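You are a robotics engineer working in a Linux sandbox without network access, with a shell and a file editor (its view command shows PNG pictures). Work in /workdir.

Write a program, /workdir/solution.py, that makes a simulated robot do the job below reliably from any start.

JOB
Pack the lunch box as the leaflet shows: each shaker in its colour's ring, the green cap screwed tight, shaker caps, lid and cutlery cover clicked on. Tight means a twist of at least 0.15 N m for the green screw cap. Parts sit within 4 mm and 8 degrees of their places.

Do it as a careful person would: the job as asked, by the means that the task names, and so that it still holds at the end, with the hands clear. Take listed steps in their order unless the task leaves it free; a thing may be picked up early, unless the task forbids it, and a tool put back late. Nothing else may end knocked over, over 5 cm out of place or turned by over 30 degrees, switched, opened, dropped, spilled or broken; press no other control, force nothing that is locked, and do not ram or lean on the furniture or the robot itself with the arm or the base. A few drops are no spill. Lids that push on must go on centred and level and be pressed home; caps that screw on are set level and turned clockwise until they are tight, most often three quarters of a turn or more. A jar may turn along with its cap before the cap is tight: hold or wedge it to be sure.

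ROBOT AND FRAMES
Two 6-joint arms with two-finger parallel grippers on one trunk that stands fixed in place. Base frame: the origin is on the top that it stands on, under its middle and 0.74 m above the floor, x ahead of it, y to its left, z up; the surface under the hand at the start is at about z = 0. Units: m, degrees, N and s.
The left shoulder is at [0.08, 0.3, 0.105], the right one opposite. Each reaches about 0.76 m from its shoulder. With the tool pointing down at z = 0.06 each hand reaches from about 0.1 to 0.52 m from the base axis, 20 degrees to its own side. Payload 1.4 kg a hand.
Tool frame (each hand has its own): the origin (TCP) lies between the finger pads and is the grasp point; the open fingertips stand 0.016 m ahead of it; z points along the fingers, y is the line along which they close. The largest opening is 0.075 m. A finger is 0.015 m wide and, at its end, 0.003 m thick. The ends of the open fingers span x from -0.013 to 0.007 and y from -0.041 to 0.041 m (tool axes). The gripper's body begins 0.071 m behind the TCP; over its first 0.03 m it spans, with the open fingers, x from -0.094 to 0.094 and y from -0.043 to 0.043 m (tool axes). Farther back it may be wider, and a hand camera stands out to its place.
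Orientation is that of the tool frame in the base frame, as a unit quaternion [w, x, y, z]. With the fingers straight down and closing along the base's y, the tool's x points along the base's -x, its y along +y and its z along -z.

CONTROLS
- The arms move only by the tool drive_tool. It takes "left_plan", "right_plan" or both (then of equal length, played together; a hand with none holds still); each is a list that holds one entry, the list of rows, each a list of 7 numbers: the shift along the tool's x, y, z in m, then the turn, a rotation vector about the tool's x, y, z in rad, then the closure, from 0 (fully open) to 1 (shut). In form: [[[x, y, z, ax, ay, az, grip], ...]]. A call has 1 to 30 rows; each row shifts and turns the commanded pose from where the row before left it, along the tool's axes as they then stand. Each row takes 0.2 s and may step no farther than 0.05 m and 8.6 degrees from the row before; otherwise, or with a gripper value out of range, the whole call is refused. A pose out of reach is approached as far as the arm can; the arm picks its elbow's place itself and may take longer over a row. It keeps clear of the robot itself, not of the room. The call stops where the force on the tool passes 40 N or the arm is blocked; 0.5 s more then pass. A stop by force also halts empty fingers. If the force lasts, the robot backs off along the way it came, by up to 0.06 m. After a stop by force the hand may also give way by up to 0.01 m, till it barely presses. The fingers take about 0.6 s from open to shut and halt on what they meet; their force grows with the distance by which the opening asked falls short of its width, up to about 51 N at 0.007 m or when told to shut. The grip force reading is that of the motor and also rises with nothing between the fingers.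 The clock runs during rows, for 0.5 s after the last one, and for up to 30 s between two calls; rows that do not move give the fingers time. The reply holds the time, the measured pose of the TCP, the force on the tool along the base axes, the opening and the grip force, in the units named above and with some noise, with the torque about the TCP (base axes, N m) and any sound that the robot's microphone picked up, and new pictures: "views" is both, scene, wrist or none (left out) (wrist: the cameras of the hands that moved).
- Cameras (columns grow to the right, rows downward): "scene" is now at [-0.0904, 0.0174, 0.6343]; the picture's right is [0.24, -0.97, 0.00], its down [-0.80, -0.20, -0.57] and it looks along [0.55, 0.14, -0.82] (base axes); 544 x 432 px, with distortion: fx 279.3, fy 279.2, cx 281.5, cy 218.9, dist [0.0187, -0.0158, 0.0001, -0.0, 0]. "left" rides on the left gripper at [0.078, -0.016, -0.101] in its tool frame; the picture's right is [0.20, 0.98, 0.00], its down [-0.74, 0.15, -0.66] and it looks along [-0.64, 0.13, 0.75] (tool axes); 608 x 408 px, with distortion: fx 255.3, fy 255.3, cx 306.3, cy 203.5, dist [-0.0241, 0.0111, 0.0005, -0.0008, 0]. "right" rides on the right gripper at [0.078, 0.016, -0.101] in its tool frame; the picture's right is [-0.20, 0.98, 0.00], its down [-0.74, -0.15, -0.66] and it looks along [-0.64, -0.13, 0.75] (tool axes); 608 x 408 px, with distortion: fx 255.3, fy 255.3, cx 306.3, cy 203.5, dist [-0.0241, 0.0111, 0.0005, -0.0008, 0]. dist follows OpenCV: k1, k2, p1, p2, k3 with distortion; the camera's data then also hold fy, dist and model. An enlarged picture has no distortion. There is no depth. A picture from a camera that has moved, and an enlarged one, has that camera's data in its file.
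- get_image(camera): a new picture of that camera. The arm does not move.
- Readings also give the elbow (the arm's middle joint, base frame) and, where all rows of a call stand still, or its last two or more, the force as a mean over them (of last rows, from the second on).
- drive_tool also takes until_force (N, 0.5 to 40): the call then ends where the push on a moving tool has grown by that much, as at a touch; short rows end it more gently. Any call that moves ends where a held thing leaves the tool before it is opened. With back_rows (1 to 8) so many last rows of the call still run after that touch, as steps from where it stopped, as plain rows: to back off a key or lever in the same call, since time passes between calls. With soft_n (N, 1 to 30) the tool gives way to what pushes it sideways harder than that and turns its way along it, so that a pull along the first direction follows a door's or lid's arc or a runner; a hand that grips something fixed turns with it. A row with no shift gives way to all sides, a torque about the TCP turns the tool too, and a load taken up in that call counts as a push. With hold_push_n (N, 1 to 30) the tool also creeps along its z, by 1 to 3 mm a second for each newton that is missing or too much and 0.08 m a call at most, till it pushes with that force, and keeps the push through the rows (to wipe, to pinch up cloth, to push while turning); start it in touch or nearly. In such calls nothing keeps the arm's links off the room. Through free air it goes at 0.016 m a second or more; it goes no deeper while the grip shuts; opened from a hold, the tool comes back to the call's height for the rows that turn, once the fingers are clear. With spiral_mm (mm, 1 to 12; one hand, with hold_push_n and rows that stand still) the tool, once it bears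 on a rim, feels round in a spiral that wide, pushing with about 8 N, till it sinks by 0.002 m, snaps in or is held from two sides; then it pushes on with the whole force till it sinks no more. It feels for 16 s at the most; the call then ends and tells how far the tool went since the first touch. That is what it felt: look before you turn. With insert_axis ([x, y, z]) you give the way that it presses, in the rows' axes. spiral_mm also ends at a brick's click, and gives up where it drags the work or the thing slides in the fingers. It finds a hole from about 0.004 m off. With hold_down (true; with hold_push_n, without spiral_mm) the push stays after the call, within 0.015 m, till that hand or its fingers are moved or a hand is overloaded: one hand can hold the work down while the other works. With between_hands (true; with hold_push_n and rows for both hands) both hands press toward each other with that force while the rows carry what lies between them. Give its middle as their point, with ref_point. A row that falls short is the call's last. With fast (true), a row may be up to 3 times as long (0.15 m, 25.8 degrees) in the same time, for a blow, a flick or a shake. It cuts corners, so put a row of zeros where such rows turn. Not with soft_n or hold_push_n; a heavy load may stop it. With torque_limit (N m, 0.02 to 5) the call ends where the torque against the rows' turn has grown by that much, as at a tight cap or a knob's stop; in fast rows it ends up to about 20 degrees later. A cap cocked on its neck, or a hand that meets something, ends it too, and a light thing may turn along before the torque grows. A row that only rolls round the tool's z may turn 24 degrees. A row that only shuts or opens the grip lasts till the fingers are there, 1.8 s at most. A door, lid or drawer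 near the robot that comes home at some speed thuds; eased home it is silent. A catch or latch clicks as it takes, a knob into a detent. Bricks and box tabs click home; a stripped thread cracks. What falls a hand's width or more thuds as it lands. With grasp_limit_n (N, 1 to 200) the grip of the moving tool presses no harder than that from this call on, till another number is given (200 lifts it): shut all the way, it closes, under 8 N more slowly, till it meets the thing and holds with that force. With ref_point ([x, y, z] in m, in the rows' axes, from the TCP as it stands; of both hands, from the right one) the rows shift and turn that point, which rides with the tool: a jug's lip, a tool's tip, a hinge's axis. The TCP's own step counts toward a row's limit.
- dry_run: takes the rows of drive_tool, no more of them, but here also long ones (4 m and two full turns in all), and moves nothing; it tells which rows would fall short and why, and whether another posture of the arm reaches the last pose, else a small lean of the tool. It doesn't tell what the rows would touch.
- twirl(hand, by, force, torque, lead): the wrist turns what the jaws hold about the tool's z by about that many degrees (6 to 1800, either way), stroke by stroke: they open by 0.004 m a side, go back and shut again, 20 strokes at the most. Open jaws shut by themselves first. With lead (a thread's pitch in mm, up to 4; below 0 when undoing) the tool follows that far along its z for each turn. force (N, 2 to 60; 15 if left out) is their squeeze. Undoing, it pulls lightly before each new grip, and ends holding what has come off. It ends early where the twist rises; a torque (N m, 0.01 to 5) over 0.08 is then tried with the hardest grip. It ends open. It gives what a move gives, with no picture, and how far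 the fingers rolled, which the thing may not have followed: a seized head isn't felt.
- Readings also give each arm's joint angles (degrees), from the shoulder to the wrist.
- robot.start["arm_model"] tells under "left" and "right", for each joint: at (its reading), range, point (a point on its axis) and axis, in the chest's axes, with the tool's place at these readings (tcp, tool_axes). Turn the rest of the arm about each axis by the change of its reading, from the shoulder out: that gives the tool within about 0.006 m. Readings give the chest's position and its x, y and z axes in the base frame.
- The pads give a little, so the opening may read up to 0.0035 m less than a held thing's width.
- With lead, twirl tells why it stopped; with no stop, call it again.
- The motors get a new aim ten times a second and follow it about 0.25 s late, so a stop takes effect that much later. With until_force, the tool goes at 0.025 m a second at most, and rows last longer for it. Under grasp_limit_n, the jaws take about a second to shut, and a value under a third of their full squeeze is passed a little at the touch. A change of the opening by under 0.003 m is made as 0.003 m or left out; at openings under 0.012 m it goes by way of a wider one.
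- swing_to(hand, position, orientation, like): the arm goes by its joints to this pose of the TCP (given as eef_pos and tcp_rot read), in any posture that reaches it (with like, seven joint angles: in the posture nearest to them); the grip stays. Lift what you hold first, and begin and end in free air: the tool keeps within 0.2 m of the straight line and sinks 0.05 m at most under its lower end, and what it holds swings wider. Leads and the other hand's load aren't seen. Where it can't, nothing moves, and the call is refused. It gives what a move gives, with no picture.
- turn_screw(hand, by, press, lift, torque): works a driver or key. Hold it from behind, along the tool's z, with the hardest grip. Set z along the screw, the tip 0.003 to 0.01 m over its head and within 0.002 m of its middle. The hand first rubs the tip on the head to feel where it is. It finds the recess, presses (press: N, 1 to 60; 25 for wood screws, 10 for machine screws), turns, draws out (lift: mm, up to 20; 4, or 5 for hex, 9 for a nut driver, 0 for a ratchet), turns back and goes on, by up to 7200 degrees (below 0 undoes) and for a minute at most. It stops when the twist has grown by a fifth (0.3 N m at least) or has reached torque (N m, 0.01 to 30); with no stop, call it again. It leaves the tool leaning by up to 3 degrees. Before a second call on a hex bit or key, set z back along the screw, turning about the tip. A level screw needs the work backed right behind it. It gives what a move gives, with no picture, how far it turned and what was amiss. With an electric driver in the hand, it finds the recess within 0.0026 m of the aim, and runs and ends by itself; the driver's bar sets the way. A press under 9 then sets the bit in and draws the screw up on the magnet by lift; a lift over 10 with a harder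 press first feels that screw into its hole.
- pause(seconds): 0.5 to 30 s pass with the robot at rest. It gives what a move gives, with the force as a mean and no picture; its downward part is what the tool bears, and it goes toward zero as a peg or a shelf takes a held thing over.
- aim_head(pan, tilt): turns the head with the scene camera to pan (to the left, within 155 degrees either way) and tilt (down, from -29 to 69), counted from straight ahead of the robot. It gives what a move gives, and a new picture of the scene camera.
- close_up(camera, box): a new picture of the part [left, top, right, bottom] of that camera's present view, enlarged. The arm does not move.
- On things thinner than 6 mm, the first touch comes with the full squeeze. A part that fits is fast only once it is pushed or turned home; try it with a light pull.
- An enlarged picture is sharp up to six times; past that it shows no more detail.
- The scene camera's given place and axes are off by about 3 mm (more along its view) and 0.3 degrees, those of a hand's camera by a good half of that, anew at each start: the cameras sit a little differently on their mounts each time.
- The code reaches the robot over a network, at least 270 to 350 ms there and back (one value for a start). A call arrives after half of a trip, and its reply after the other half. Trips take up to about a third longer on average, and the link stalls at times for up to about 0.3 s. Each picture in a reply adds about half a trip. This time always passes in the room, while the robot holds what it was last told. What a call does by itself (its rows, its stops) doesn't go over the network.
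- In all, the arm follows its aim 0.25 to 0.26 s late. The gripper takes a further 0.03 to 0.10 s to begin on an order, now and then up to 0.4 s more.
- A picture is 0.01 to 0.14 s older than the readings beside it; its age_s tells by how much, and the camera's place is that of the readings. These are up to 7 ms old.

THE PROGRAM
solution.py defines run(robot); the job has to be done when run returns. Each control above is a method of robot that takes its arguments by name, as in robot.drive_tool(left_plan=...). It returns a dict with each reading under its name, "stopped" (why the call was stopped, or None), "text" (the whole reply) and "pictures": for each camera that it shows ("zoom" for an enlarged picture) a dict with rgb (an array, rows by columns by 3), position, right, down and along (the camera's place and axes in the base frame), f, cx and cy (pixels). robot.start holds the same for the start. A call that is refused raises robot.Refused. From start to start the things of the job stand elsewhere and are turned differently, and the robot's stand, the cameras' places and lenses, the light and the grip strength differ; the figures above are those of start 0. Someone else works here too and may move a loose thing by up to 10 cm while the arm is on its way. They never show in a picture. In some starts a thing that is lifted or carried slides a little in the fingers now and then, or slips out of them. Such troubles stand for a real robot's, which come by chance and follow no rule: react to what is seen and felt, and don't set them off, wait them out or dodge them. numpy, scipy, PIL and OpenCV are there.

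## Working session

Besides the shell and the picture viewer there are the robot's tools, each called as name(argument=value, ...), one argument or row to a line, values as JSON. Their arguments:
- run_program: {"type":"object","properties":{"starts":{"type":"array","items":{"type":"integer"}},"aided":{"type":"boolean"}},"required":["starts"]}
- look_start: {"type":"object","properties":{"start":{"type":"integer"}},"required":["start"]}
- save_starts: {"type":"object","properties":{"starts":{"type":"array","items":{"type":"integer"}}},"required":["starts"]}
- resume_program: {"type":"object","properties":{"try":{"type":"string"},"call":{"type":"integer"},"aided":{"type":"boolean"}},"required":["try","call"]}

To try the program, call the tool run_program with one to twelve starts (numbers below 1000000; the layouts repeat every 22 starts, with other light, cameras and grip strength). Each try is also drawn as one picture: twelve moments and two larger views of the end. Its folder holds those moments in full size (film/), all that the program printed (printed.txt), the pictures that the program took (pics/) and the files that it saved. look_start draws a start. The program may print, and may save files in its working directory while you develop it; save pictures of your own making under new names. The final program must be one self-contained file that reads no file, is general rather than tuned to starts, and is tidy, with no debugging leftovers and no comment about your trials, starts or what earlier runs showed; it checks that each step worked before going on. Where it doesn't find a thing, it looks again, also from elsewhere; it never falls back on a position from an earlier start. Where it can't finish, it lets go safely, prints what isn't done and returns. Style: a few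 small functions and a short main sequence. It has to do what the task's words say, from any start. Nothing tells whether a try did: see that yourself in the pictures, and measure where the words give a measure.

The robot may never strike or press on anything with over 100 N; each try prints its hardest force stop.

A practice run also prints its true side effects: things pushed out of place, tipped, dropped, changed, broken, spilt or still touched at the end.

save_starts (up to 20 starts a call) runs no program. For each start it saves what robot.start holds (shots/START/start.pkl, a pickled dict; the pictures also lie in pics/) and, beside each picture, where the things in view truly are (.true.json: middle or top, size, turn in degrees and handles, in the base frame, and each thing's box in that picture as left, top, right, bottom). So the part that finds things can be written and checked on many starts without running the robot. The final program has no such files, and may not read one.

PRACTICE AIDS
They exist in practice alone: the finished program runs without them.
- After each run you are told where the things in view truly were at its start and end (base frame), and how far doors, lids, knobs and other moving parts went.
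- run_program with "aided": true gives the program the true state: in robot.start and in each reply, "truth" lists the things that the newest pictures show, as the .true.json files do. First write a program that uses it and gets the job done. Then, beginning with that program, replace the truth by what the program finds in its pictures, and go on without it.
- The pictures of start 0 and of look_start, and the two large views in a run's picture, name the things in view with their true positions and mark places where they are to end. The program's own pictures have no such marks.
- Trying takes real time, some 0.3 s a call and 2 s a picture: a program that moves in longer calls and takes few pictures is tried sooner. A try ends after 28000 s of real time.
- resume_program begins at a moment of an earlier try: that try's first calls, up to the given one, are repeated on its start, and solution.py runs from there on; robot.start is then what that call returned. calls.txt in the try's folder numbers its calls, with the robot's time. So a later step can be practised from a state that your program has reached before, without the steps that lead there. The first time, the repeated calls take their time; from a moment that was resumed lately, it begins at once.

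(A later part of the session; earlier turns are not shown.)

```bash
cd /workdir; wc -l src/*.py dev/*.py; cat src/a_geometry.py src/b_solids.py src/c_parts.py
```

```text
   64 src/a_geometry.py
  117 src/b_solids.py
  107 src/c_parts.py
  192 src/d_fit.py
   93 src/e_kin.py
   68 src/f_search.py
  182 src/g_arm.py
   86 src/h_scene.py
   93 src/i_route.py
   92 src/j_calibrate.py
   85 src/k_plan.py
  243 src/l_moves.py
   22 src/m_job.py
   12 dev/brief.py
    7 dev/calls.py
   81 dev/harness.py
   49 dev/kin.py
   27 dev/lib.py
   30 dev/mont.py
   13 dev/rect.py
   41 dev/util.py
   32 dev/x.py
 1736 total
"""Packs the lunch box as its leaflet shows. Lengths are in mm, angles in degrees; a pose is a 4 x 4 matrix."""
from collections import namedtuple
from copy import copy
from functools import cached_property, lru_cache
from itertools import product

import cv2
import numpy as np
from numpy.linalg import inv, norm
from scipy.optimize import least_squares
from scipy.spatial import ConvexHull
from scipy.spatial.transform import Rotation

cv2.setNumThreads(1)


# ---------------------------------------------------------------- poses

def pose(shift=(0, 0, 0), turn=(0, 0, 0)):
    """The pose with this shift and this rotation vector."""
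    result = np.eye(4)
    result[:3, :3] = cv2.Rodrigues(np.radians(np.asarray(turn, float)))[0]
    result[:3, 3] = shift
    return result


def shift(x=0.0, y=0.0, z=0.0):
    return pose((x, y, z))


def turn(x=0.0, y=0.0, z=0.0):
    return pose(turn=(x, y, z))


def twist(of):
    """The shift and the rotation vector of a pose, as six numbers."""
    return np.r_[of[:3, 3], Rotation.from_matrix(of[:3, :3]).as_rotvec(degrees=True)]


def carried(by, points):
    return np.asarray(points, float) @ by[:3, :3].T + by[:3, 3]


def apart(first, second):
    """How far two poses lie from each other, seen from above."""
    return norm(first[:2, 3] - second[:2, 3])


def heading(vector):
    return np.degrees(np.arctan2(vector[1], vector[0]))


def wrapped(angle, period=360.0):
    return (angle + period / 2) % period - period / 2


def lean(of):
    """The angle between a pose's z axis and the upright."""
    return np.degrees(np.arccos(np.clip(of[2, 2], -1, 1)))


def level(of, z=None):
    """The upright pose at the same place and with the same heading."""
    return pose((of[0, 3], of[1, 3], of[2, 3] if z is None else z), (0, 0, heading(of[:, 0])))
# ---------------------------------------------------------------- solids

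def block(length, width, low, high, x=0.0, y=0.0):
    return np.array([(x + i * length / 2, y + j * width / 2, z) for i in (-1, 1) for j in (-1, 1) for z in (low, high)])


def lathe(profile, x=0.0, y=0.0, sides=24):
    """The points of a round body, from pairs of radius and height."""
    angle = np.arange(sides) * 2 * np.pi / sides
    return np.vstack([np.c_[x + r * np.cos(angle), y + r * np.sin(angle), np.full(sides, z)] for r, z in profile])


def drum(radius, low, high, x=0.0, y=0.0):
    return lathe([(radius, low), (radius, high)], x, y)


def globe(radius):
    return lathe([(radius * np.cos(a), radius * np.sin(a)) for a in np.radians(np.arange(-81, 82, 18))], sides=20)


def rounded(length, width, low, high, radius, x=0.0, y=0.0):
    """A block with all edges rounded."""
    corners = block(length - 2 * radius, width - 2 * radius, low + radius, high - radius, x, y)
    bulge = lathe([(radius * np.cos(a), radius * np.sin(a)) for a in np.radians([-90, -60, -30, 0, 30, 60, 90])], sides=12)
    return (corners[:, None] + bulge).reshape(-1, 3)


class Solid:
    """A convex body of one colour, less a convex hollow that opens where it meets the body's faces."""

    def __init__(self, colour, points, hollow=None):
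        self.colour = colour
        self.points = np.asarray(points, float)
        self.middle = (self.points.min(0) + self.points.max(0)) / 2
        self.radius = norm(self.points - self.middle, axis=1).max()
        hulls = [ConvexHull(p) for p in (points, hollow) if p is not None]
        self.planes = [np.unique(hull.equations.round(5), axis=0) for hull in hulls]
        self.edges = np.concatenate([self._edges(hull) for hull in hulls])
        if hollow is not None:
            outer, inner = self.planes
            self.planes[1] = inner[norm(inner[:, None] - outer, axis=2).min(1) > 1e-3]

    @staticmethod
    def _edges(hull):
        """For each edge: its two ends and the normals of its two faces."""
        face, corner = np.nonzero(hull.neighbors > np.arange(len(hull.neighbors))[:, None])
        ends = [hull.points[hull.simplices[face, (corner + k) % 3]] for k in (1, 2)]
        normals = [hull.equations[face, :3], hull.equations[hull.neighbors[face, corner], :3]]
        return np.stack(ends + normals, 1)[(normals[0] * normals[1]).sum(1) < 0.9999]

    @staticmethod
    def _span(planes, eye, rays):
        """Where rays enter and leave a convex hull, and the faces there."""
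        slope = rays @ planes[:, :3].T
        reach = -(planes[:, :3] @ eye + planes[:, 3]) / np.where(slope == 0, 1e-12, slope)
        enter, leave = np.where(slope < 0, reach, -np.inf), np.where(slope >= 0, reach, np.inf)
        return enter.max(1), leave.min(1), planes[enter.argmax(1), :3], -planes[leave.argmin(1), :3]

    def hit(self, eye, rays):
        """How far unit rays go to this solid (infinite where they miss it), and its normal there."""
        depth, normal = np.full(len(rays), np.inf), np.zeros((len(rays), 3))
        way = self.middle - eye
        near = way @ way - (rays @ way) ** 2 < self.radius ** 2
        if near.any():
            enter, leave, facing, _ = self._span(self.planes[0], eye, rays[near])
            if len(self.planes) > 1:
                first, last, _, inner = self._span(self.planes[1], eye, rays[near])
                through = (first <= enter + 0.01) & (last > enter)
                enter, facing = np.where(through, last, enter), np.where(through[:, None], inner, facing)
            depth[near], normal[near] = np.where((enter < leave - 0.01) & (enter > 0), enter, np.inf), facing
        return depth, normal

    def distance(self, points):
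        """How far points lie outside this solid, at the least."""
        outside = [(points @ planes[:, :3].T + planes[:, 3]).max(-1) for planes in self.planes]
        return outside[0] if len(outside) == 1 else np.maximum(outside[0], -outside[1])

    def rim(self, count):
        """Points round the footprint: their places, their outward normals, and the solid's bottom and top there."""
        corners = self.points[ConvexHull(self.points[:, :2]).vertices, :2]
        sides = np.roll(corners, -1, 0) - corners
        lengths = norm(sides, axis=1)
        ends = np.sqrt(lengths).cumsum()
        mark = (np.arange(count) + 0.5) * ends[-1] / count
        side = np.searchsorted(ends, mark)
        places = corners[side] + sides[side] * (1 - (ends[side] - mark) / np.sqrt(lengths[side]))[:, None]
        normals = sides[side, ::-1] * (1, -1) / lengths[side, None]
        spans = [self._span(self.planes[0], np.r_[point, 0], np.array([[0, 0, 1.0]]))[:2] for point in places - 1.2 * normals]
        return places, normals, np.array(spans)[..., 0]


def cast(bodies, eye, rays):
    """Traces unit rays to bodies (pairs of solids and pose). Gives depth, colour name and normal for each ray."""
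    depth, colour, normal = np.full(len(rays), np.inf), np.full(len(rays), 'wood', 'U8'), np.zeros((len(rays), 3))
    for solids, at in bodies:
        own_eye, own_rays = carried(inv(at), eye), rays @ at[:3, :3]
        for solid in solids:
            reach, facing = solid.hit(own_eye, own_rays)
            nearer = reach < depth
            depth[nearer], colour[nearer], normal[nearer] = reach[nearer], solid.colour, facing[nearer] @ at[:3, :3].T
    return depth, colour, normal


def clearance(points, margins, bodies):
    """For each set of points: how far all of them keep from the table and from the bodies, beyond their margins."""
    gaps = points[..., 2] - margins + 8
    low, high = (points - margins[:, None]).min((0, 1)) - 20, (points + margins[:, None]).max((0, 1)) + 20
    for solids, at in bodies:
        for solid in solids:
            corners = carried(at, solid.points)
            if (corners.min(0) > high).any() or (corners.max(0) < low).any():
                continue
            near = ((points - carried(at, solid.middle)) ** 2).sum(-1) < (solid.radius + margins + 20) ** 2
            if near.any():
                apart = solid.distance(carried(inv(at), points[near])) - np.broadcast_to(margins, near.shape)[near]
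                gaps[near] = np.minimum(gaps[near], apart)
    return np.minimum(gaps.min(-1), 20)
# ---------------------------------------------------------------- parts

# For each colour: its tint less that of the table's wood, and how much that varies.
COLOURS = {
    'wood': ((0, 0, 0), (0.45, 0.04, 0.06)),
    'teal': ((-0.5, -0.85, 0.27), (0.6, 0.22, 0.08)),
    'white': ((0.25, -0.12, 0.21), (0.3, 0.04, 0.05)),
    'black': ((-1.3, -0.08, 0.17), (0.3, 0.1, 0.1)),
    'steel': ((-0.27, -0.11, 0.18), (0.2, 0.04, 0.05)),
    'green': ((-0.33, -0.55, -0.65), (0.4, 0.12, 0.2)),
    'orange': ((-0.29, 0.43, -0.58), (0.4, 0.08, 0.2)),
    'tomato': ((-0.33, 0.18, -1.2), (0.4, 0.06, 0.3)),
    'blue': ((-0.15, -0.62, 0.65), (0.4, 0.14, 0.12)),
    'yellow': ((-0.1, 0.02, -0.39), (0.3, 0.1, 0.11)),
    'amber': ((-0.69, 0.1, -0.6), (0.3, 0.05, 0.18)),
    'slate': ((-0.23, -0.21, 0.47), (0.35, 0.06, 0.06)),
    'walnut': ((-1.0, 0.18, -0.15), (0.3, 0.06, 0.08)),
    'oak': ((-0.4, 0.06, -0.12), (0.3, 0.05, 0.08)),
    'robot': ((-1.2, -0.1, 0.2), (0.4, 0.1, 0.1)),
}


class Kind:
    """A kind of thing, with its origin under its middle and x along its length.

    It looks the same after a turn by `period` (0: round). The first `telling` solids are those to search for, in
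    steps of `step`, at the height `foot`; a find needs that `merit`. Each of the `holds` is a heading, a place along
    and across it, and the width there; the fingers reach down to the height `tips` and close with `force`."""

    def __init__(self, solids, period, step, telling=1, merit=0.45, foot=0, holds=(), tips=0, force=25):
        self.solids, self.period, self.step, self.merit, self.foot = solids, period, step, merit, foot
        self.holds, self.tips, self.force, self.soft = holds, tips, force, force < 5
        self.rims = [(solid.colour, *solid.rim(32 // telling)) for solid in solids[:telling]]
        self.hem = np.concatenate([np.c_[places, spans[:, k]] for _, places, _, spans in self.rims for k in (0, 1)])
        self.points = np.concatenate([solid.points for solid in solids])
        self.radius, self.height = norm(self.points[:, :2], axis=1).max(), self.points[:, 2].max()
        self.thin = np.ptp(self.points[:, 1]) < 5


def ring(colour, bore, x):
    """A ring on the box's floor, with its lead-in."""
    return [Solid(colour, drum(bore + 3, FLOOR, 11.1, x, ROW), drum(bore, FLOOR, 11.1, x, ROW)),
            Solid(colour, drum(bore + 3, 11.1, 13.3, x, ROW), lathe([(bore, 11.1), (bore + 2.8, 13.3)], x, ROW))]


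def slot(angle, wall):
    """The two ribs on a wall of the box that take a divider."""
    profile = ((2, FLOOR), (5, FLOOR), (2, 35.5), (5, 39.5), (4.2, 39.5))
    return [Solid('teal', carried(turn(z=angle), [(x, side * y, z) for x in (wall - 5, wall) for y, z in profile])) for side in (-1, 1)]


def shaker(colour):
    solids = [Solid(colour, drum(10, 0, 35.5)), Solid('steel', lathe([(8.1, 35.5), (8.1, 40.5), (7, 42.7)]))]
    return Kind(solids, 0, 2.5, 2, holds=[(0, 0, 0, 20)], tips=19)


def shaker_cap(colour):
    return Kind([Solid(colour, lathe([(11.8, 0), (11.8, 11), (7, 11.8)]))], 0, 2.5, holds=[(0, 0, 0, 23.6)], tips=2.5)


def cutlery(colour, head):
    solids = [Solid(colour, rounded(93, 9, 0, 8, 2.2, -21)), Solid(colour, head)]
    return Kind(solids, 360, 3, 2, foot=12, holds=[(0, -5, 0, 9), (180, 5, 0, 9)], tips=1, force=20)


def divider(length, notch, places):
    solids = [Solid('white', block(length, 3, 0, 36), block(4, 3, notch, notch + 18))]
    return Kind(solids, 180, 5, foot=6, holds=[(0, x, 0, 3) for x in places], tips=20)


FLOOR, ROW = 3.6, 35.75
POT_X, SALT_X, PEPPER_X, SEATS_X = 28.6, 66.6, 95.3, (22.9, 55.8, 88.7)
BOX = Kind([Solid('teal', block(226, 146, 0, 42), block(220, 140, FLOOR, 42)),
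            *ring('white', 10.75, SALT_X), *ring('black', 10.75, PEPPER_X), *ring('teal', 20.75, POT_X),
            *slot(0, 110), *slot(90, 70), *slot(180, 110), *slot(270, 70),
            *(Solid('teal', drum(11, FLOOR, 5.5, x, -ROW), drum(8, FLOOR, 5.5, x, -ROW)) for x in SEATS_X)], 360, 9,
           holds=[(angle, 25, across, 3) for angle, across in ((0, 71.5), (0, -71.5), (180, 71.5), (180, -71.5))], tips=24, force=50)
LID = Kind([Solid('teal', block(233.5, 153.5, 0, 25)),
            Solid('teal', np.r_[block(149.5, 55.5, 25, 35.8), block(145.3, 51.3, 38, 38)], block(144.5, 50.5, 25, 38)),
            Solid('teal', block(144.5, 2.6, 25, 34.3))], 180, 9, holds=[(0, 0, 0, 55.5)], tips=27, force=50)
COVER = Kind([Solid('white', block(157, 62.6, 0, 9)), Solid('white', block(48.5, 11.4, 9, 20))], 180, 5,
             holds=[(0, 0, 0, 12), (90, 0, 0, 50)], tips=11)
LONG_DIVIDER, SHORT_DIVIDER = divider(219, 18, [0]), divider(139, 0, [-18, 28])
ICE_PACK = Kind([Solid('blue', rounded(92, 46, 0, 36, 4))], 180, 5, holds=[(0, 0, 0, 46)], tips=21, force=20)
FRITTATA = Kind([Solid('yellow', rounded(43, 43, 0, 30, 2.5))], 90, 4, holds=[(0, 0, 0, 43)], tips=15, force=3)
TOMATO = Kind([Solid('tomato', globe(12) + (0, 0, 12))], 0, 2.5, holds=[(0, -3, 0, 24)], tips=7.5, force=3)
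POT = Kind([Solid('amber', drum(20, 0, 34)), Solid('white', lathe([(17.2, 34), (17.2, 42.7), (16, 44)]), drum(14, 34, 44))],
           0, 2.5, 2, holds=[(0, 0, 0, 40)], tips=19, force=15)
SALT, PEPPER, WHITE_CAP, BLACK_CAP = shaker('white'), shaker('black'), shaker_cap('white'), shaker_cap('black')
GREEN_CAP = Kind([Solid('green', lathe([(21.2, 0), (21.2, 11.7), (18.3, 15.3)]))], 0, 3, holds=[(0, 0, 0, 43)], tips=2.5)
SPOON = cutlery('green', lathe([(6, 0.2), (10, 6)]) * (2.17, 1, 1) + (46, 0, 0))
FORK = cutlery('orange', np.r_[block(31.5, 20, 1, 3.5, 51.75), block(1, 9, 1, 3.5, 25.5)])

LEAFLET = Kind([Solid('teal', carried(turn(y=30), block(0.6, 94.5, 13, 75, -0.3, -150))),
                Solid('white', [(x, y, z) for x, z in ((0, 0), (151, 262), (186, 0)) for y in (-213, 213)])], 360, 8)
BOARD = Kind([Solid('walnut', block(240, 226, 0, 10)), Solid('yellow', block(214, 200, 10, 40))], 180, 9, merit=0.2)
TRAY = Kind([Solid('slate', block(146, 62, 0, 6))], 180, 6)
DISH = Kind([Solid('white', block(163, 46, 0, 6))], 180, 5)
RACK = Kind([Solid('oak', block(100, 15, 0, 19, 0, y)) for y in (-31, -13, 13, 31)], 180, 5)
REST = Kind([Solid('oak', block(10, 86, 0, 12, x)) for x in (-42, 42)], 180, 5)
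RACKED = Kind([Solid('white', block(219, 3, 6, 42, 0, 22)), Solid('white', block(139, 3, 6, 42, 0, -22)), *RACK.solids], 360, 5, 2)

THINGS = {'leaflet': LEAFLET, 'box': BOX, 'lid': LID, 'cover': COVER, 'rack': RACK, 'long divider': LONG_DIVIDER,
          'short divider': SHORT_DIVIDER, 'board': BOARD, 'tray': TRAY, 'dish': DISH, 'ice pack': ICE_PACK,
          'frittata 1': FRITTATA, 'frittata 2': FRITTATA, 'tomato 1': TOMATO, 'tomato 2': TOMATO, 'tomato 3': TOMATO,
          'pot': POT, 'salt shaker': SALT, 'pepper shaker': PEPPER, 'green cap': GREEN_CAP, 'white cap': WHITE_CAP,
          'black cap': BLACK_CAP, 'spoon': SPOON, 'fork': FORK, 'rest': REST}
```

```bash
cd /workdir; cat src/d_fit.py src/e_kin.py
```

```text
# ---------------------------------------------------------------- pictures and outline fitting

TINT_AXES = np.float32([[1 / 3, 1 / 3, 1 / 3], [1, -1, 0], [0, -1, 1]])


def tints(rgb):
    """Log brightness, log red over green and log blue over green: light and exposure only add to these."""
    return np.log(np.float32(rgb) + 6) @ TINT_AXES.T


class View:
    """A picture without distortion, with its camera's pose and what of the robot may hide things in it."""

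    def __init__(self, picture):
        self.focal = np.array([picture['f'], picture.get('fy', picture['f'])])
        self.centre = np.array([picture['cx'], picture['cy']])
        self.lens = np.array([[self.focal[0], 0, self.centre[0]], [0, self.focal[1], self.centre[1]], [0, 0, 1]])
        self.rgb = picture['rgb']
        if picture.get('dist') is not None:
            self.rgb = cv2.undistort(self.rgb, self.lens, np.array(picture['dist'], float))
        self.size = np.array(self.rgb.shape[1::-1])
        self.smooth = cv2.GaussianBlur(np.float32(self.rgb), (0, 0), 0.7)
        axes = Rotation.from_matrix(np.c_[picture['right'], picture['down'], picture['along']])
        self.pose = pose(1000 * np.array(picture['position']), axes.as_rotvec(degrees=True))
        self.screens, self._likeness = [], {}

    @cached_property
    def tint(self):
        """The picture's tints less that of the table, which is the commonest one near that of pale wood."""
        whole = tints(self.smooth)
        ground = self.at_height(np.mgrid[:self.size[1]:6, :self.size[0]:6].transpose(1, 2, 0)[..., ::-1], 0)
        near = norm(ground - (250, 150, 0), axis=2) < 800
        tint = whole[::6, ::6][near | (near.mean() < 0.1)]
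        wood = np.array([np.median(tint[:, 0]) + 0.3, 0.17, -0.31])
        for within in (0.13, 0.09, 0.06):
            near = tint[(norm(tint[:, 1:] - wood[1:], axis=1) < within) & (tint[:, 0] > wood[0] - 1)]
            if len(near) > 60:
                wood = np.median(near, 0)
        return whole - np.float32(wood)

    def likeness(self, colour):
        """A picture of how well each pixel matches a colour, from 0 to 100."""
        if colour not in self._likeness:
            tint, spread = np.float32(COLOURS[colour])
            off = cv2.transform(np.square((self.tint - tint) / spread), np.ones((1, 3)))
            self._likeness[colour] = np.int16(100 / (1 + (off / 6) ** 3))
        return self._likeness[colour]

    def shows(self, colour, points):
        """How well the picture matches a colour at rows of points, from 0 to 1; -1 outside the picture."""
        local = cv2.transform(np.float32(points), self.lens @ inv(self.pose)[:3])
        depth = np.maximum(local[..., 2], 1e-3)
        found = cv2.remap(self.likeness(colour), local[..., 0] / depth, local[..., 1] / depth, cv2.INTER_NEAREST, borderValue=-100)
        return found / np.float32(100)

    @property
    def eye(self):
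        return self.pose[:3, 3]

    def pixels(self, points):
        local = carried(inv(self.pose), points)
        return local[..., :2] / np.maximum(local[..., 2:], 1e-3) * self.focal + self.centre

    def rays(self, pixels):
        flat = (np.asarray(pixels, float) - self.centre) / self.focal
        rays = np.concatenate([flat, np.ones_like(flat[..., :1])], -1) @ self.pose[:3, :3].T
        return rays / norm(rays, axis=-1, keepdims=True)

    def at_height(self, pixels, z):
        rays = self.rays(pixels)
        return self.eye + rays * (z - self.eye[2]) / np.minimum(rays[..., 2:], -1e-3)

    def inside(self, pixels, margin=4):
        return ((pixels > margin) & (pixels < self.size - 1 - margin)).all(-1)

    def sample(self, pixels):
        pixels = np.float32(pixels)
        return cv2.remap(self.smooth, pixels[..., 0], pixels[..., 1], cv2.INTER_LINEAR, borderMode=cv2.BORDER_REPLICATE)


class Outline:
    """The points on a body's edges that a view should show, and the change of colour expected across each."""

    def __init__(self, view, solids, at, others=(), most=500):
        self.view = view
        points, along = self._edge_points(solids, at, most)
        pixels = view.pixels(carried(at, points))
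        across = (view.pixels(carried(at, points + 0.1 * along)) - pixels)[:, ::-1] * (1, -1)
        across /= norm(across, axis=1, keepdims=True) + 1e-9
        depth = norm(carried(at, points) - view.eye, axis=1)
        gap = np.maximum(1.5, 0.4 * view.focal[0] / depth)[:, None]
        rays = view.rays(np.r_[pixels - gap * across, pixels, pixels + gap * across])
        traced = cast([(solids, at), *others, *view.screens], view.eye, rays)
        reach, colour, normal = (np.array(np.split(part, 3)) for part in traced)
        reach = np.minimum(reach, 1e4)
        seam = (colour[0] == colour[2]) & ((normal[0] * normal[2]).sum(1) > 0.95) & (abs(reach[0] - reach[2]) < 4)
        keep = (reach[1] > depth - 1.5) & ~seam & (colour != 'robot').all(0)
        self.points, self.across, self.origin = points[keep], across[keep], pixels[keep]
        self.change = np.array([np.subtract(COLOURS[b][0], COLOURS[a][0]) for a, b in colour[::2, keep].T]).reshape(-1, 3)
        self.change[:, 0] = np.sign(self.change[:, 0]) * np.maximum(abs(self.change[:, 0]) - 0.7, 0) / 2
        self.coloured = norm(self.change, axis=1) > 0.1

    def _edge_points(self, solids, at, most):
        view, eye = self.view, carried(inv(at), self.view.eye)
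        start, end, first, second = np.concatenate([solid.edges for solid in solids]).transpose(1, 0, 2)
        horizon = ((start - eye) * first).sum(1) * ((start - eye) * second).sum(1) < 0
        keep = horizon | ((first * second).sum(1) < 0.8)
        start, way = start[keep], (end - start)[keep]
        length = np.r_[0, norm(way, axis=1).cumsum()]
        mark = np.linspace(0, length[-1], 8 * most + 2)[1:-1]
        edge = np.searchsorted(length, mark) - 1
        along = way[edge] / norm(way[edge], axis=1, keepdims=True)
        points = start[edge] + along * (mark - length[edge])[:, None]
        shown = np.flatnonzero(view.inside(view.pixels(carried(at, points))))
        apart = 2.5 * norm(eye) / view.focal[0] / (mark[1] - mark[0])
        shown = shown[::int(max(len(shown) / most, apart, 0.5) + 0.5)]
        return points[shown], along[shown]

    def search(self, span):
        """Looks across each edge point. Gives the offsets (pixels) and strengths of the likely edges there."""
        pitch = max(1.0, span / 16)
        steps = np.arange(-np.ceil(span / pitch) - 4, np.ceil(span / pitch) + 5) * pitch
        line = self.origin[:, None] + steps[:, None] * self.across[:, None]
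        side = self.across[:, None, ::-1] * (1.2, -1.2)
        colours = (self.view.sample(line) + self.view.sample(line + side) + self.view.sample(line - side)) / 3
        profile = tints(colours)
        slope, contrast = (norm(values[:, 4:-2] - values[:, 2:-4], axis=2) for values in (colours, profile))
        before, peak, after = slope[:, :-2], slope[:, 1:-1], slope[:, 2:]
        offset = steps[4:-4] + pitch * np.clip((after - before) / (2 * (2 * peak - before - after) + 1e-6), -0.5, 0.5)
        strength = ((peak >= before) & (peak > after)) * (1 - 1 / (1 + (contrast[:, 1:-1] / 0.07) ** 2))
        step = (profile[:, 6:-2] + profile[:, 7:-1] - profile[:, 2:-6] - profile[:, 1:-7]) / 2
        match = np.einsum('psc,pc->ps', step, self.change) / ((self.change ** 2).sum(1, keepdims=True) + 1e-6)
        return offset, strength * np.where(self.coloured[:, None], np.clip(2.5 * match - 0.2, 0.03, 1), 0.5)

    def misses(self, at):
        """How far each point lies across its edge from where the search began, and how that goes with the pose."""
        tried = [at] + [at @ pose(d[:3], d[3:]) for d in 0.01 * np.eye(6)]
        across = ((self.view.pixels([carried(t, self.points) for t in tried]) - self.origin) * self.across).sum(2)
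        return across[0], (across[1:] - across[0]).T / 0.01


class Fit:
    """Fits a body's pose to its edges in some views.

    `loose` says how far the body may have shifted and turned from the guess, about the pose `pivot` if one is
    given, and `span` how far to look for edges. `score` is the share of colour edges that the pictures bear out,
    `doubt` what is left uncertain."""

    def __init__(self, views, solids, guess, loose, span, others=(), pivot=None, most=500):
        self.guess, self.pose = guess, guess
        self.score, self.count, self.doubt = 0.0, 0, np.maximum(loose, 1e-3)
        lever = np.eye(4) if pivot is None else inv(pivot) @ guess
        seen = np.array([twist(lever @ pose(d[:3], d[3:]) @ inv(lever)) for d in 0.01 * np.eye(6)]) / 0.01 / self.doubt
        self.prior = seen @ seen.T
        for wide in (span, span / 2.5, span / 8):
            self.outlines = [Outline(view, solids, self.pose, others, most) for view in views]
            self.outlines = [outline for outline in self.outlines if len(outline.points) > 5]
            if not self.outlines:
                return
            scales = [self._scale(outline) for outline in self.outlines]
            found = [outline.search(max(wide * s, 4)) for outline, s in zip(self.outlines, scales)]
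            for window in wide * np.array([0.6, 0.4, 0.28, 0.2]):
                self._step(found, [max(window * s, 0.9) for s in scales], wide == span)
        self._rate(found, scales)

    def _scale(self, outline):
        """Pixels to the millimetre."""
        return outline.view.focal[0] / np.median(norm(carried(self.pose, outline.points) - outline.view.eye, axis=1))

    def _step(self, found, windows, coarse):
        weight = self.prior
        pull = -weight @ twist(inv(self.guess) @ self.pose)
        for outline, (offset, strength), window in zip(self.outlines, found, windows):
            now, slope = outline.misses(self.pose)
            miss = offset - now[:, None]
            belief = strength * np.exp(-0.5 * (miss / window) ** 2)
            belief *= np.where(outline.coloured, 1, 0.3 if coarse else 1)[:, None] / (belief.sum(1, keepdims=True) + 0.15)
            trust = 0.25 / min(window, 2.5) ** 2
            weight = weight + trust * slope.T @ (slope * belief.sum(1, keepdims=True))
            pull = pull + trust * slope.T @ (belief * miss).sum(1)
        step = np.linalg.solve(weight, pull)
        self.pose, self.doubt = self.pose @ pose(step[:3], step[3:]), np.sqrt(np.diag(inv(weight)))

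    def _rate(self, found, scales):
        borne, coloured = [], []
        for outline, (offset, strength), scale in zip(self.outlines, found, scales):
            close = abs(offset - outline.misses(self.pose)[0][:, None]) < max(1.3, 0.7 * scale)
            borne.append(np.minimum((strength * close).max(1) / 0.4, 1))
            coloured.append(outline.coloured)
        borne, coloured = np.concatenate(borne), np.concatenate(coloured)
        self.count = len(borne)
        self.score = np.average(borne, weights=np.where(coloured, 1, 0.15))
# ---------------------------------------------------------------- kinematics

SIDE = {'left': 1, 'right': -1}
LOWEST = np.array([-148, -88, 2, -88, 2, -118])
HIGHEST = np.array([173, 118, 175, 88, 178, 118])
DOWN = turn(y=180)
UPPER_ARM, FOREARM, WRIST_DROP, TOOL = 264.0, (245.0, 60.0), 74.0, (44.0, 0.0, 166.3)


def foot(hand):
    """Where an arm's first axis stands, at the height of the shoulder."""
    return np.array([60.0, 300.0 * SIDE[hand], 105.0])


def links(hand, joints):
    """The poses of shoulder, elbow, wrist, hand and tool."""
    side = SIDE[hand]
    shoulder = pose(foot(hand), (0, 0, -side * joints[0])) @ pose((20, 0, 0), (0, joints[1], 0))
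    elbow = shoulder @ pose((0, 0, UPPER_ARM), (0, joints[2] - 90, 0))
    wrist = elbow @ pose((FOREARM[0], 0, FOREARM[1]), (0, joints[3] - 90, 0))
    palm = wrist @ pose((0, 0, -WRIST_DROP), (side * (joints[4] - 90), 0, 0)) @ turn(z=side * joints[5]) @ DOWN
    return shoulder, elbow, wrist, palm, palm @ pose(TOOL)


def tool_at(hand, joints):
    return links(hand, joints)[-1]


def joints_for(hand, tool):
    """The joint angles for a tool pose; beyond the arm's length the elbow comes out below its range."""
    side = SIDE[hand]
    palm = carried(tool, np.negative(TOOL)) - foot(hand)
    yaw = heading(palm)
    axes = turn(z=-yaw) @ tool @ DOWN
    pitch, sway, roll = heading(axes[2::-2, 2]), -np.degrees(np.arcsin(axes[1, 2])), heading(axes[1, 1::-1])
    out = norm(palm[:2]) - 20 + WRIST_DROP * np.sin(np.radians(pitch))
    up = palm[2] + WRIST_DROP * np.cos(np.radians(pitch))
    upper, fore, span = UPPER_ARM, norm(FOREARM), np.hypot(out, up)
    shoulder = np.degrees(np.arctan2(out, up) - np.arccos(np.clip((upper ** 2 + span ** 2 - fore ** 2) / (2 * upper * span), -1, 1)))
    elbow = np.degrees(np.arccos(np.clip((span ** 2 - upper ** 2 - fore ** 2) / (2 * upper * fore), -1, 1))) + heading(FOREARM)
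    if span >= upper + fore:
        elbow = upper + fore - span
    return np.array([-side * yaw, shoulder, elbow, pitch + 180 - shoulder - elbow, 90 + side * sway, side * roll])


def burden(joints):
    """The torque of the arm's own weight at each joint, in N m."""
    upper, fore, pitch = np.radians(np.cumsum(joints[1:4]) - (0, 90, 180))
    wrist = -1.6 * np.sin(pitch)
    elbow = wrist + 4.9 * np.cos(fore) + 1.45 * np.sin(fore)
    return np.array([0, elbow + 8.1 * np.sin(upper), elbow, wrist, 0.63 * np.cos(np.radians(joints[4])) * np.cos(pitch), 0])


def crowding(hand, tool):
    """How much room a hand has before the robot's own guard keeps it from its stand or from the other arm."""
    side = SIDE[hand]
    body, camera = carried(tool, [(-28, 0, -56), (94, -20 * side, -95)]) * (1, side, 1)
    zones = ((body, (60, 300, 0), (60, 300, 101), 144), (body, (60, 232, 0), (60, 368, 44), 122),
             (camera, (60, 300, 0), (60, 300, 101), 88), (body, (60, -300, 0), (60, -300, 400), 225),
             (body, (-60, 0, 0), (-10, 0, 480), 115), (camera, (-60, 0, 0), (-10, 0, 480), 80))
    points, low, high, radius = (np.array(column) for column in zip(*zones))
    return (norm(points - np.clip(points, low, high), axis=1) - radius).min()


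def finger(side):
    """A finger's cross-sections from tip to root, its inner face at y = 0."""
    return [block(7 - back, thick, z, z, (7 + back) / 2, side * thick / 2)[::2]
            for z, back, thick in ((16, -5, 2.5), (-16, -37, 7.5), (-54, -75, 24), (-72, -96, 24))]


FINGERS = {side: [Solid('robot', np.vstack(finger(side)[:2])), Solid('robot', np.vstack(finger(side)[1:]))] for side in (-1, 1)}
PALM = [Solid('robot', block(106, 92, -95, -70, -43)), Solid('robot', drum(30, -200, -95, -44))]
LIMBS = [[Solid('robot', block(80, 80, -40, 304))], [Solid('robot', block(325, 76, -38, 98, 122))],
         [Solid('robot', block(130, 80, -105, 35, 30))]]
STAND = [*(Solid('robot', points) for y in (-300, 300) for points in (drum(42, 0, 140, 60, y), block(72, 202, 0, 6, 60, y))),
         Solid('robot', drum(55, 0, 20)), Solid('robot', np.r_[drum(28, 0, 1), drum(28, 480, 481, -125)])]


def hand_bodies(tool, opening):
    return [(PALM, tool)] + [(FINGERS[side], tool @ shift(y=side * opening / 2)) for side in (-1, 1)]


def hand_points(hand, opening):
    """Points all over a hand, and how far to keep things from each."""
    points = []
    for z in (16, 11, 5, -1, -8, -16, -28, -40, -54):
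        back, thick = z - 21, np.interp(z, (-54, -16, 16), (24, 7.5, 2.5))
        for x in np.linspace(7, back, 2 + int((7 - back) / (6.5 if z > -20 else 14))):
            points += [(x, side * (opening / 2 + thick), z, max(-z / 12, 0)) for side in (-1, 1)]
    points += [(x, y * max(40, opening / 2 + 20), -72, 12) for x in (-90, -44, 3) for y in (-1, 0, 1)]
    points = np.array([*points, (89, -16 * SIDE[hand], -116, 26), (40, -8 * SIDE[hand], -122, 14), (-44, 0, -130, 38),
                       (-44, 0, -185, 45), (-44, 0, -240, 50)])
    return points[:, :3], points[:, 3]
```

```bash
cd /workdir; cat src/f_search.py src/g_arm.py
```

```text
# ---------------------------------------------------------------- finding things

def within_reach(points):
    return (np.hypot(points[:, 0] - 60, abs(points[:, 1]) - 300) < 780) & (points[:, 0] > -130)


def rim_match(view, kind, places, z, gap, stride=1):
    """For places (x, y, heading): how well the picture has the kind's colours inside its outline and not outside."""
    angle = np.radians(places[:, 2])
    spin, middle = np.complex64(np.exp(1j * angle))[:, None], np.complex64(places[:, :2] @ (1, 1j))[:, None]
    steps = []
    for colour, points, normals, spans in kind.rims:
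        points, normals = (np.complex64(part[::stride] @ (1, 1j)) * spin for part in (points, normals))
        points += middle
        far_side = ((points - complex(*view.eye[:2])) * normals.conj()).real > 0
        heights = np.where(far_side, *np.float32(z + spans[::stride, ::-1].T))
        probes = (points + way * normals for way in (-gap, gap))
        inner, outer = (view.shows(colour, cv2.merge([probe.real, probe.imag, heights])) for probe in probes)
        steps.append(np.where(np.minimum(inner, outer) < 0, 0.2, inner * (1 - 0.9 * outer)))
    return np.hstack(steps).mean(1)


def candidates(view, kind, z, around, radius, count):
    """The best few places of a kind in one picture, each as its match and its pose."""
    stride = max(1, int(0.6 * kind.step * view.focal[0] / norm(view.eye - np.r_[around[:2], 0])))
    coloured = cv2.dilate(view.likeness(kind.rims[0][0])[::stride, ::stride], np.ones((5, 5))) > 50
    spots = view.at_height(np.argwhere(coloured)[:, ::-1] * stride, z + kind.rims[0][3].mean())
    spots[:, :2] = (spots[:, :2] / kind.step).round() * kind.step
    near = (norm(spots[:, :2] - around[:2], axis=1) < radius + kind.radius) & within_reach(spots)
    spots = np.unique(spots[near].round(2), axis=0)
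    if len(spots):
        ways = spots - view.eye
        spots = spots[cast(view.screens, view.eye, ways / norm(ways, axis=1, keepdims=True))[0] > norm(ways, axis=1)]
    if not len(spots):
        return []
    middle = kind.rims[0][1].mean(0)
    headings = np.arange(0, max(kind.period, 1), np.degrees(1.4 * kind.step / norm(kind.rims[0][1] - middle, axis=1).max()))
    offsets = np.array([np.r_[-turn(z=angle)[:2, :2] @ middle, angle] for angle in headings])
    places = (spots[:, None] * (1, 1, 0) + offsets).reshape(-1, 3)
    for stride, kept in ((4, 1500), (1, 300)):
        batches = np.array_split(places, len(places) // 20000 + 1)
        match = np.concatenate([rim_match(view, kind, batch, z, kind.step, stride) for batch in batches])
        best = np.argsort(-match)[:kept]
        places, match = places[best], match[best]
    found = []
    for value, (x, y, angle) in zip(match, places):
        if value > 0.25 and len(found) < count and all(norm(at[:2, 3] - (x, y)) > 5 * kind.step for _, at in found):
            found.append((value, pose((x, y, z), (0, 0, angle))))
    return found


def search(views, kind, z, around, radius, count=1, others=()):
    """The likely poses of a kind of thing at a height and near a point, the best first, each with its merit."""
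    rough = [(value, at, view) for view in views for value, at in candidates(view, kind, z, around, radius, count + 2)]
    fitted = []
    for _, at, view in sorted(rough, key=lambda item: -item[0])[:3 * count + 4]:
        for guess in (at, at @ turn(z=180)) if kind is BOX else (at,):
            loose = (2 * kind.step, 2 * kind.step, 0, 0, 0, 6 if kind.period else 0)
            fit = Fit([view], kind.solids, guess, loose, 2 * kind.step, others, most=250)
            place = np.r_[fit.pose[:2, 3], heading(fit.pose[:, 0])]
            match = rim_match(view, kind, place[None], z, 1 + 0.4 * kind.step)[0]
            if norm(place[:2] - around[:2]) < radius:
                fitted.append((np.sqrt(match * fit.score), fit.pose))
    found = []
    for merit, at in sorted(fitted, key=lambda item: -item[0]):
        if all(norm(at[:2, 3] - other[:2, 3]) > 5 * kind.step for _, other in found):
            found.append((merit, at))
    return found
# ---------------------------------------------------------------- arms

LAG = np.array([0.45, 0.55, 0.7, 0.8, 0.8, 0.68])
STIFFNESS = np.radians([80, 80, 80, 10, 10, 10])
ROW_UNITS = np.repeat([0.001, np.pi / 180], 3)
WIDEST = 75.0
# An arm's errors: shift of its foot, offsets of its joints, give of its big and small joints, pose of its camera.
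USUAL_ERRORS = np.r_[np.zeros(9), 0.07, 0.5, np.zeros(6)]
ERROR_SPREAD = np.r_[8, 8, 8, 1, 1, 1, 2.5, 2.5, 2.5, 0.04, 0.2, 1.2, 1.2, 1.2, 0.2, 0.2, 0.2]


class Trouble(Exception):
    """A step did not work."""


def joint_errors(errors, joints):
    return errors[3:9] + np.repeat(errors[9:11], 3) * burden(joints)


def true_tool(hand, errors, joints):
    return pose(errors[:3]) @ tool_at(hand, joints + joint_errors(errors, joints))


class Arm:
    """One arm. `joints` are as read, `goal` is where they were last sent, and `pose` is where the tool truly is."""

    def __init__(self, robot, hand):
        self.robot, self.hand = robot, hand
        self.errors, self.lag = USUAL_ERRORS.copy(), {way: LAG.copy() for way in (-1, 1)}
        self.aim, self.sent, self.sense, self.closure, self.squeeze, self.push = None, None, np.zeros(6), 0.0, 200, 0
        self.refused, self.heard = [], ''
        self.read(robot.start)
        self.goal = self.joints
        self.frame = View(robot.start['pictures'][hand])
        self.mount = inv(tool_at(hand, self.joints)) @ self.frame.pose

    def read(self, reply):
        rotation = Rotation.from_quat(np.roll(reply[self.hand + '_tcp_rot'], -1)).as_rotvec(degrees=True)
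        self.joints = joints_for(self.hand, pose(1000 * np.array(reply[self.hand + '_eef_pos']), rotation))
        self.opening = 1000 * reply[self.hand + '_opening']

    @property
    def pose(self):
        return self.tool(self.joints)

    def tool(self, joints):
        return true_tool(self.hand, self.errors, joints)

    def camera(self, joints, errors):
        return true_tool(self.hand, errors, joints) @ self.mount @ pose(errors[11:14], errors[14:])

    def solve(self, tool):
        """The joint readings at which the tool truly has this pose."""
        joints = joints_for(self.hand, pose(-self.errors[:3]) @ tool)
        return joints - joint_errors(self.errors, joints - self.errors[3:9])

    def bodies(self):
        limbs = links(self.hand, self.joints + joint_errors(self.errors, self.joints))
        return hand_bodies(self.pose, self.opening) + [(solids, pose(self.errors[:3]) @ at) for solids, at in zip(LIMBS, limbs)]

    def regain(self):
        """Makes the commanded pose known again, as it isn't at first or after a stop."""
        self.sense, self.push = np.zeros(6), 0
        for rise in (0, 8, 20):
            aim = np.clip(joints_for(self.hand, shift(z=rise) @ tool_at(self.hand, self.joints)), LOWEST, HIGHEST)
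            tool = tool_at(self.hand, aim)
            tool[:3, 3] = tool[:3, 3].round(1)
            orientation = np.roll(Rotation.from_matrix(tool[:3, :3]).as_quat(), 1)
            try:
                self.read(self.robot.swing_to(hand=self.hand, position=list(tool[:3, 3] / 1000), orientation=list(orientation)))
            except self.robot.Refused:
                continue
            self.aim, self.goal, self.sent = aim, aim, tool
            return
        self.aim, self.goal, self.sent = self.joints, self.joints, tool_at(self.hand, self.joints)

    def _rows(self, aim):
        """The fewest rows that take the command to these joint angles. The robot takes rows to four decimals."""
        aim = np.clip(aim, LOWEST - 1.5, HIGHEST + 1.5)
        for count in range(int(abs(aim - self.aim).max() / 12) + 1, 200):
            sent, rows = self.sent, []
            for joints in np.linspace(self.aim, aim, count + 1)[1:]:
                rows.append((twist(inv(sent) @ tool_at(self.hand, joints)) * ROW_UNITS).round(4))
                sent = sent @ pose(*np.split(rows[-1] / ROW_UNITS, 2))
            if (norm(np.reshape(rows / ROW_UNITS, (-1, 2, 3)), axis=2) < (45, 8.4)).all():
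                break
        self.aim, self.sent = aim, sent
        return [[*row, self.closure] for row in rows]

    def command(self, aims):
        """Sends the command through these joint angles."""
        rows = [row for aim in aims for row in self._rows(aim)]
        for first in range(0, len(rows), 30):
            reply = self.robot.drive_tool(**{self.hand + '_plan': [rows[first:first + 30]]}, grasp_limit_n=self.squeeze)
            self.read(reply)
            self.heard += reply['text']
            if 'out of reach' in reply['text']:
                self.refused.append(self.joints)
            if reply['stopped'] or 'out of reach' in reply['text']:
                self.regain()
                raise Trouble(f'the {self.hand} arm was stopped: {reply["stopped"] or "out of reach"}')

    def _lead(self, joints):
        """How far the command has to lead the soft joints for the tool to push straight down."""
        if not self.push:
            return 0
        heights = np.array([tool_at(self.hand, joints + step)[2, 3] for step in np.r_[np.zeros((1, 6)), 0.01 * np.eye(6)]])
        return -self.push * np.degrees(heights[1:] - heights[0]) / 10 / STIFFNESS

    def follow(self, path):
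        """Takes the joints along a path. The command leads each joint by what its friction holds it back."""
        if self.aim is None:
            self.regain()
        aims = []
        for joints in path:
            moved = joints - self.goal
            self.sense, self.goal = np.where(abs(moved) > 0.03, np.sign(moved), self.sense), joints
            lag = np.where(self.sense > 0, self.lag[1], self.lag[-1]) + (0, 0.055 * abs(burden(joints)[1]), 0, 0, 0, 0)
            aims.append(joints + self.sense * lag + self._lead(joints))
        self.command(aims)

    def land(self, tool, within=np.inf, path=()):
        """Brings the tool to a pose, always from the same side, and again while it is off sideways."""
        joints = self.solve(tool)
        sense = np.where([0, 1, 1, 1, 0, 0], np.sign(self.solve(shift(z=-10) @ tool) - joints), 1)
        for _ in range(6):
            self.follow([*path, *(joints - sense * back for back in (1.5, 1.5, 0.9, 0.5, 0.2, 0))])
            for way, lag in self.lag.items():
                lag += 0.25 * (sense == way) * way * np.clip(joints - self.joints, -0.5, 0.5)
            if norm((self.pose - tool)[:2, 3]) < within:
                break
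            path = ()

    def line(self, start, end, step):
        """The joint angles along a straight line between two poses of the tool."""
        way = twist(inv(start) @ end)
        shares = np.linspace(0, 1, int(max(norm(way[:3]), 1.5 * norm(way[3:])) / step) + 2)[1:]
        return [self.solve(start @ pose(share * way[:3], share * way[3:])) for share in shares]

    def slide(self, tool, step=8):
        self.follow(self.line(self.tool(self.goal), tool, step))

    def settle(self, tool):
        """Lowers the tool the last bit of the way, and makes up for the height that it stays short by."""
        self.slide(tool, 1.5)
        short = np.clip(self.pose[2, 3] - tool[2, 3], 0, 3)
        if short > 0.7:
            self.slide(shift(z=-short) @ tool, 1)

    def press(self, force):
        self.push = force
        self.follow([self.goal] * 2)

    def relax(self):
        """Takes all load off what the tool touches."""
        self.sense, self.push, self.goal = np.zeros(6), 0, self.joints
        self.follow([self.goal] * 2)

    def grip(self, opening, force=200):
        self.closure, self.squeeze = float(np.clip(1 - opening / WIDEST, 0, 1)), force
        self.command([self.aim] * 2)

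    def look(self, points=None):
        """A picture from the hand's camera: all of it, or enlarged to show some points."""
        if points is None:
            view = View(self.robot.get_image(camera=self.hand)['pictures'][self.hand])
        else:
            self.frame.pose, size = self.camera(self.joints, self.errors), self.frame.size
            pixels = np.clip(self.frame.pixels(points), 0, size)
            half = size * np.clip((np.ptp(pixels, axis=0) + 24) / size, 1 / 6, 1).max() / 2
            middle = np.clip((pixels.min(0) + pixels.max(0)) / 2, half, size - half)
            box = [int(edge) for edge in np.r_[middle - half, middle + half]]
            view = View(self.robot.close_up(camera=self.hand, box=box)['pictures']['zoom'])
        view.joints = joints_for(self.hand, view.pose @ inv(self.mount))
        view.opening = self.opening
        return self.place(view)

    def place(self, view):
        """Gives a view of this arm its true pose, and the hand as a screen."""
        view.pose = self.camera(view.joints, self.errors)
        view.screens = hand_bodies(self.tool(view.joints), view.opening)
        return view
```

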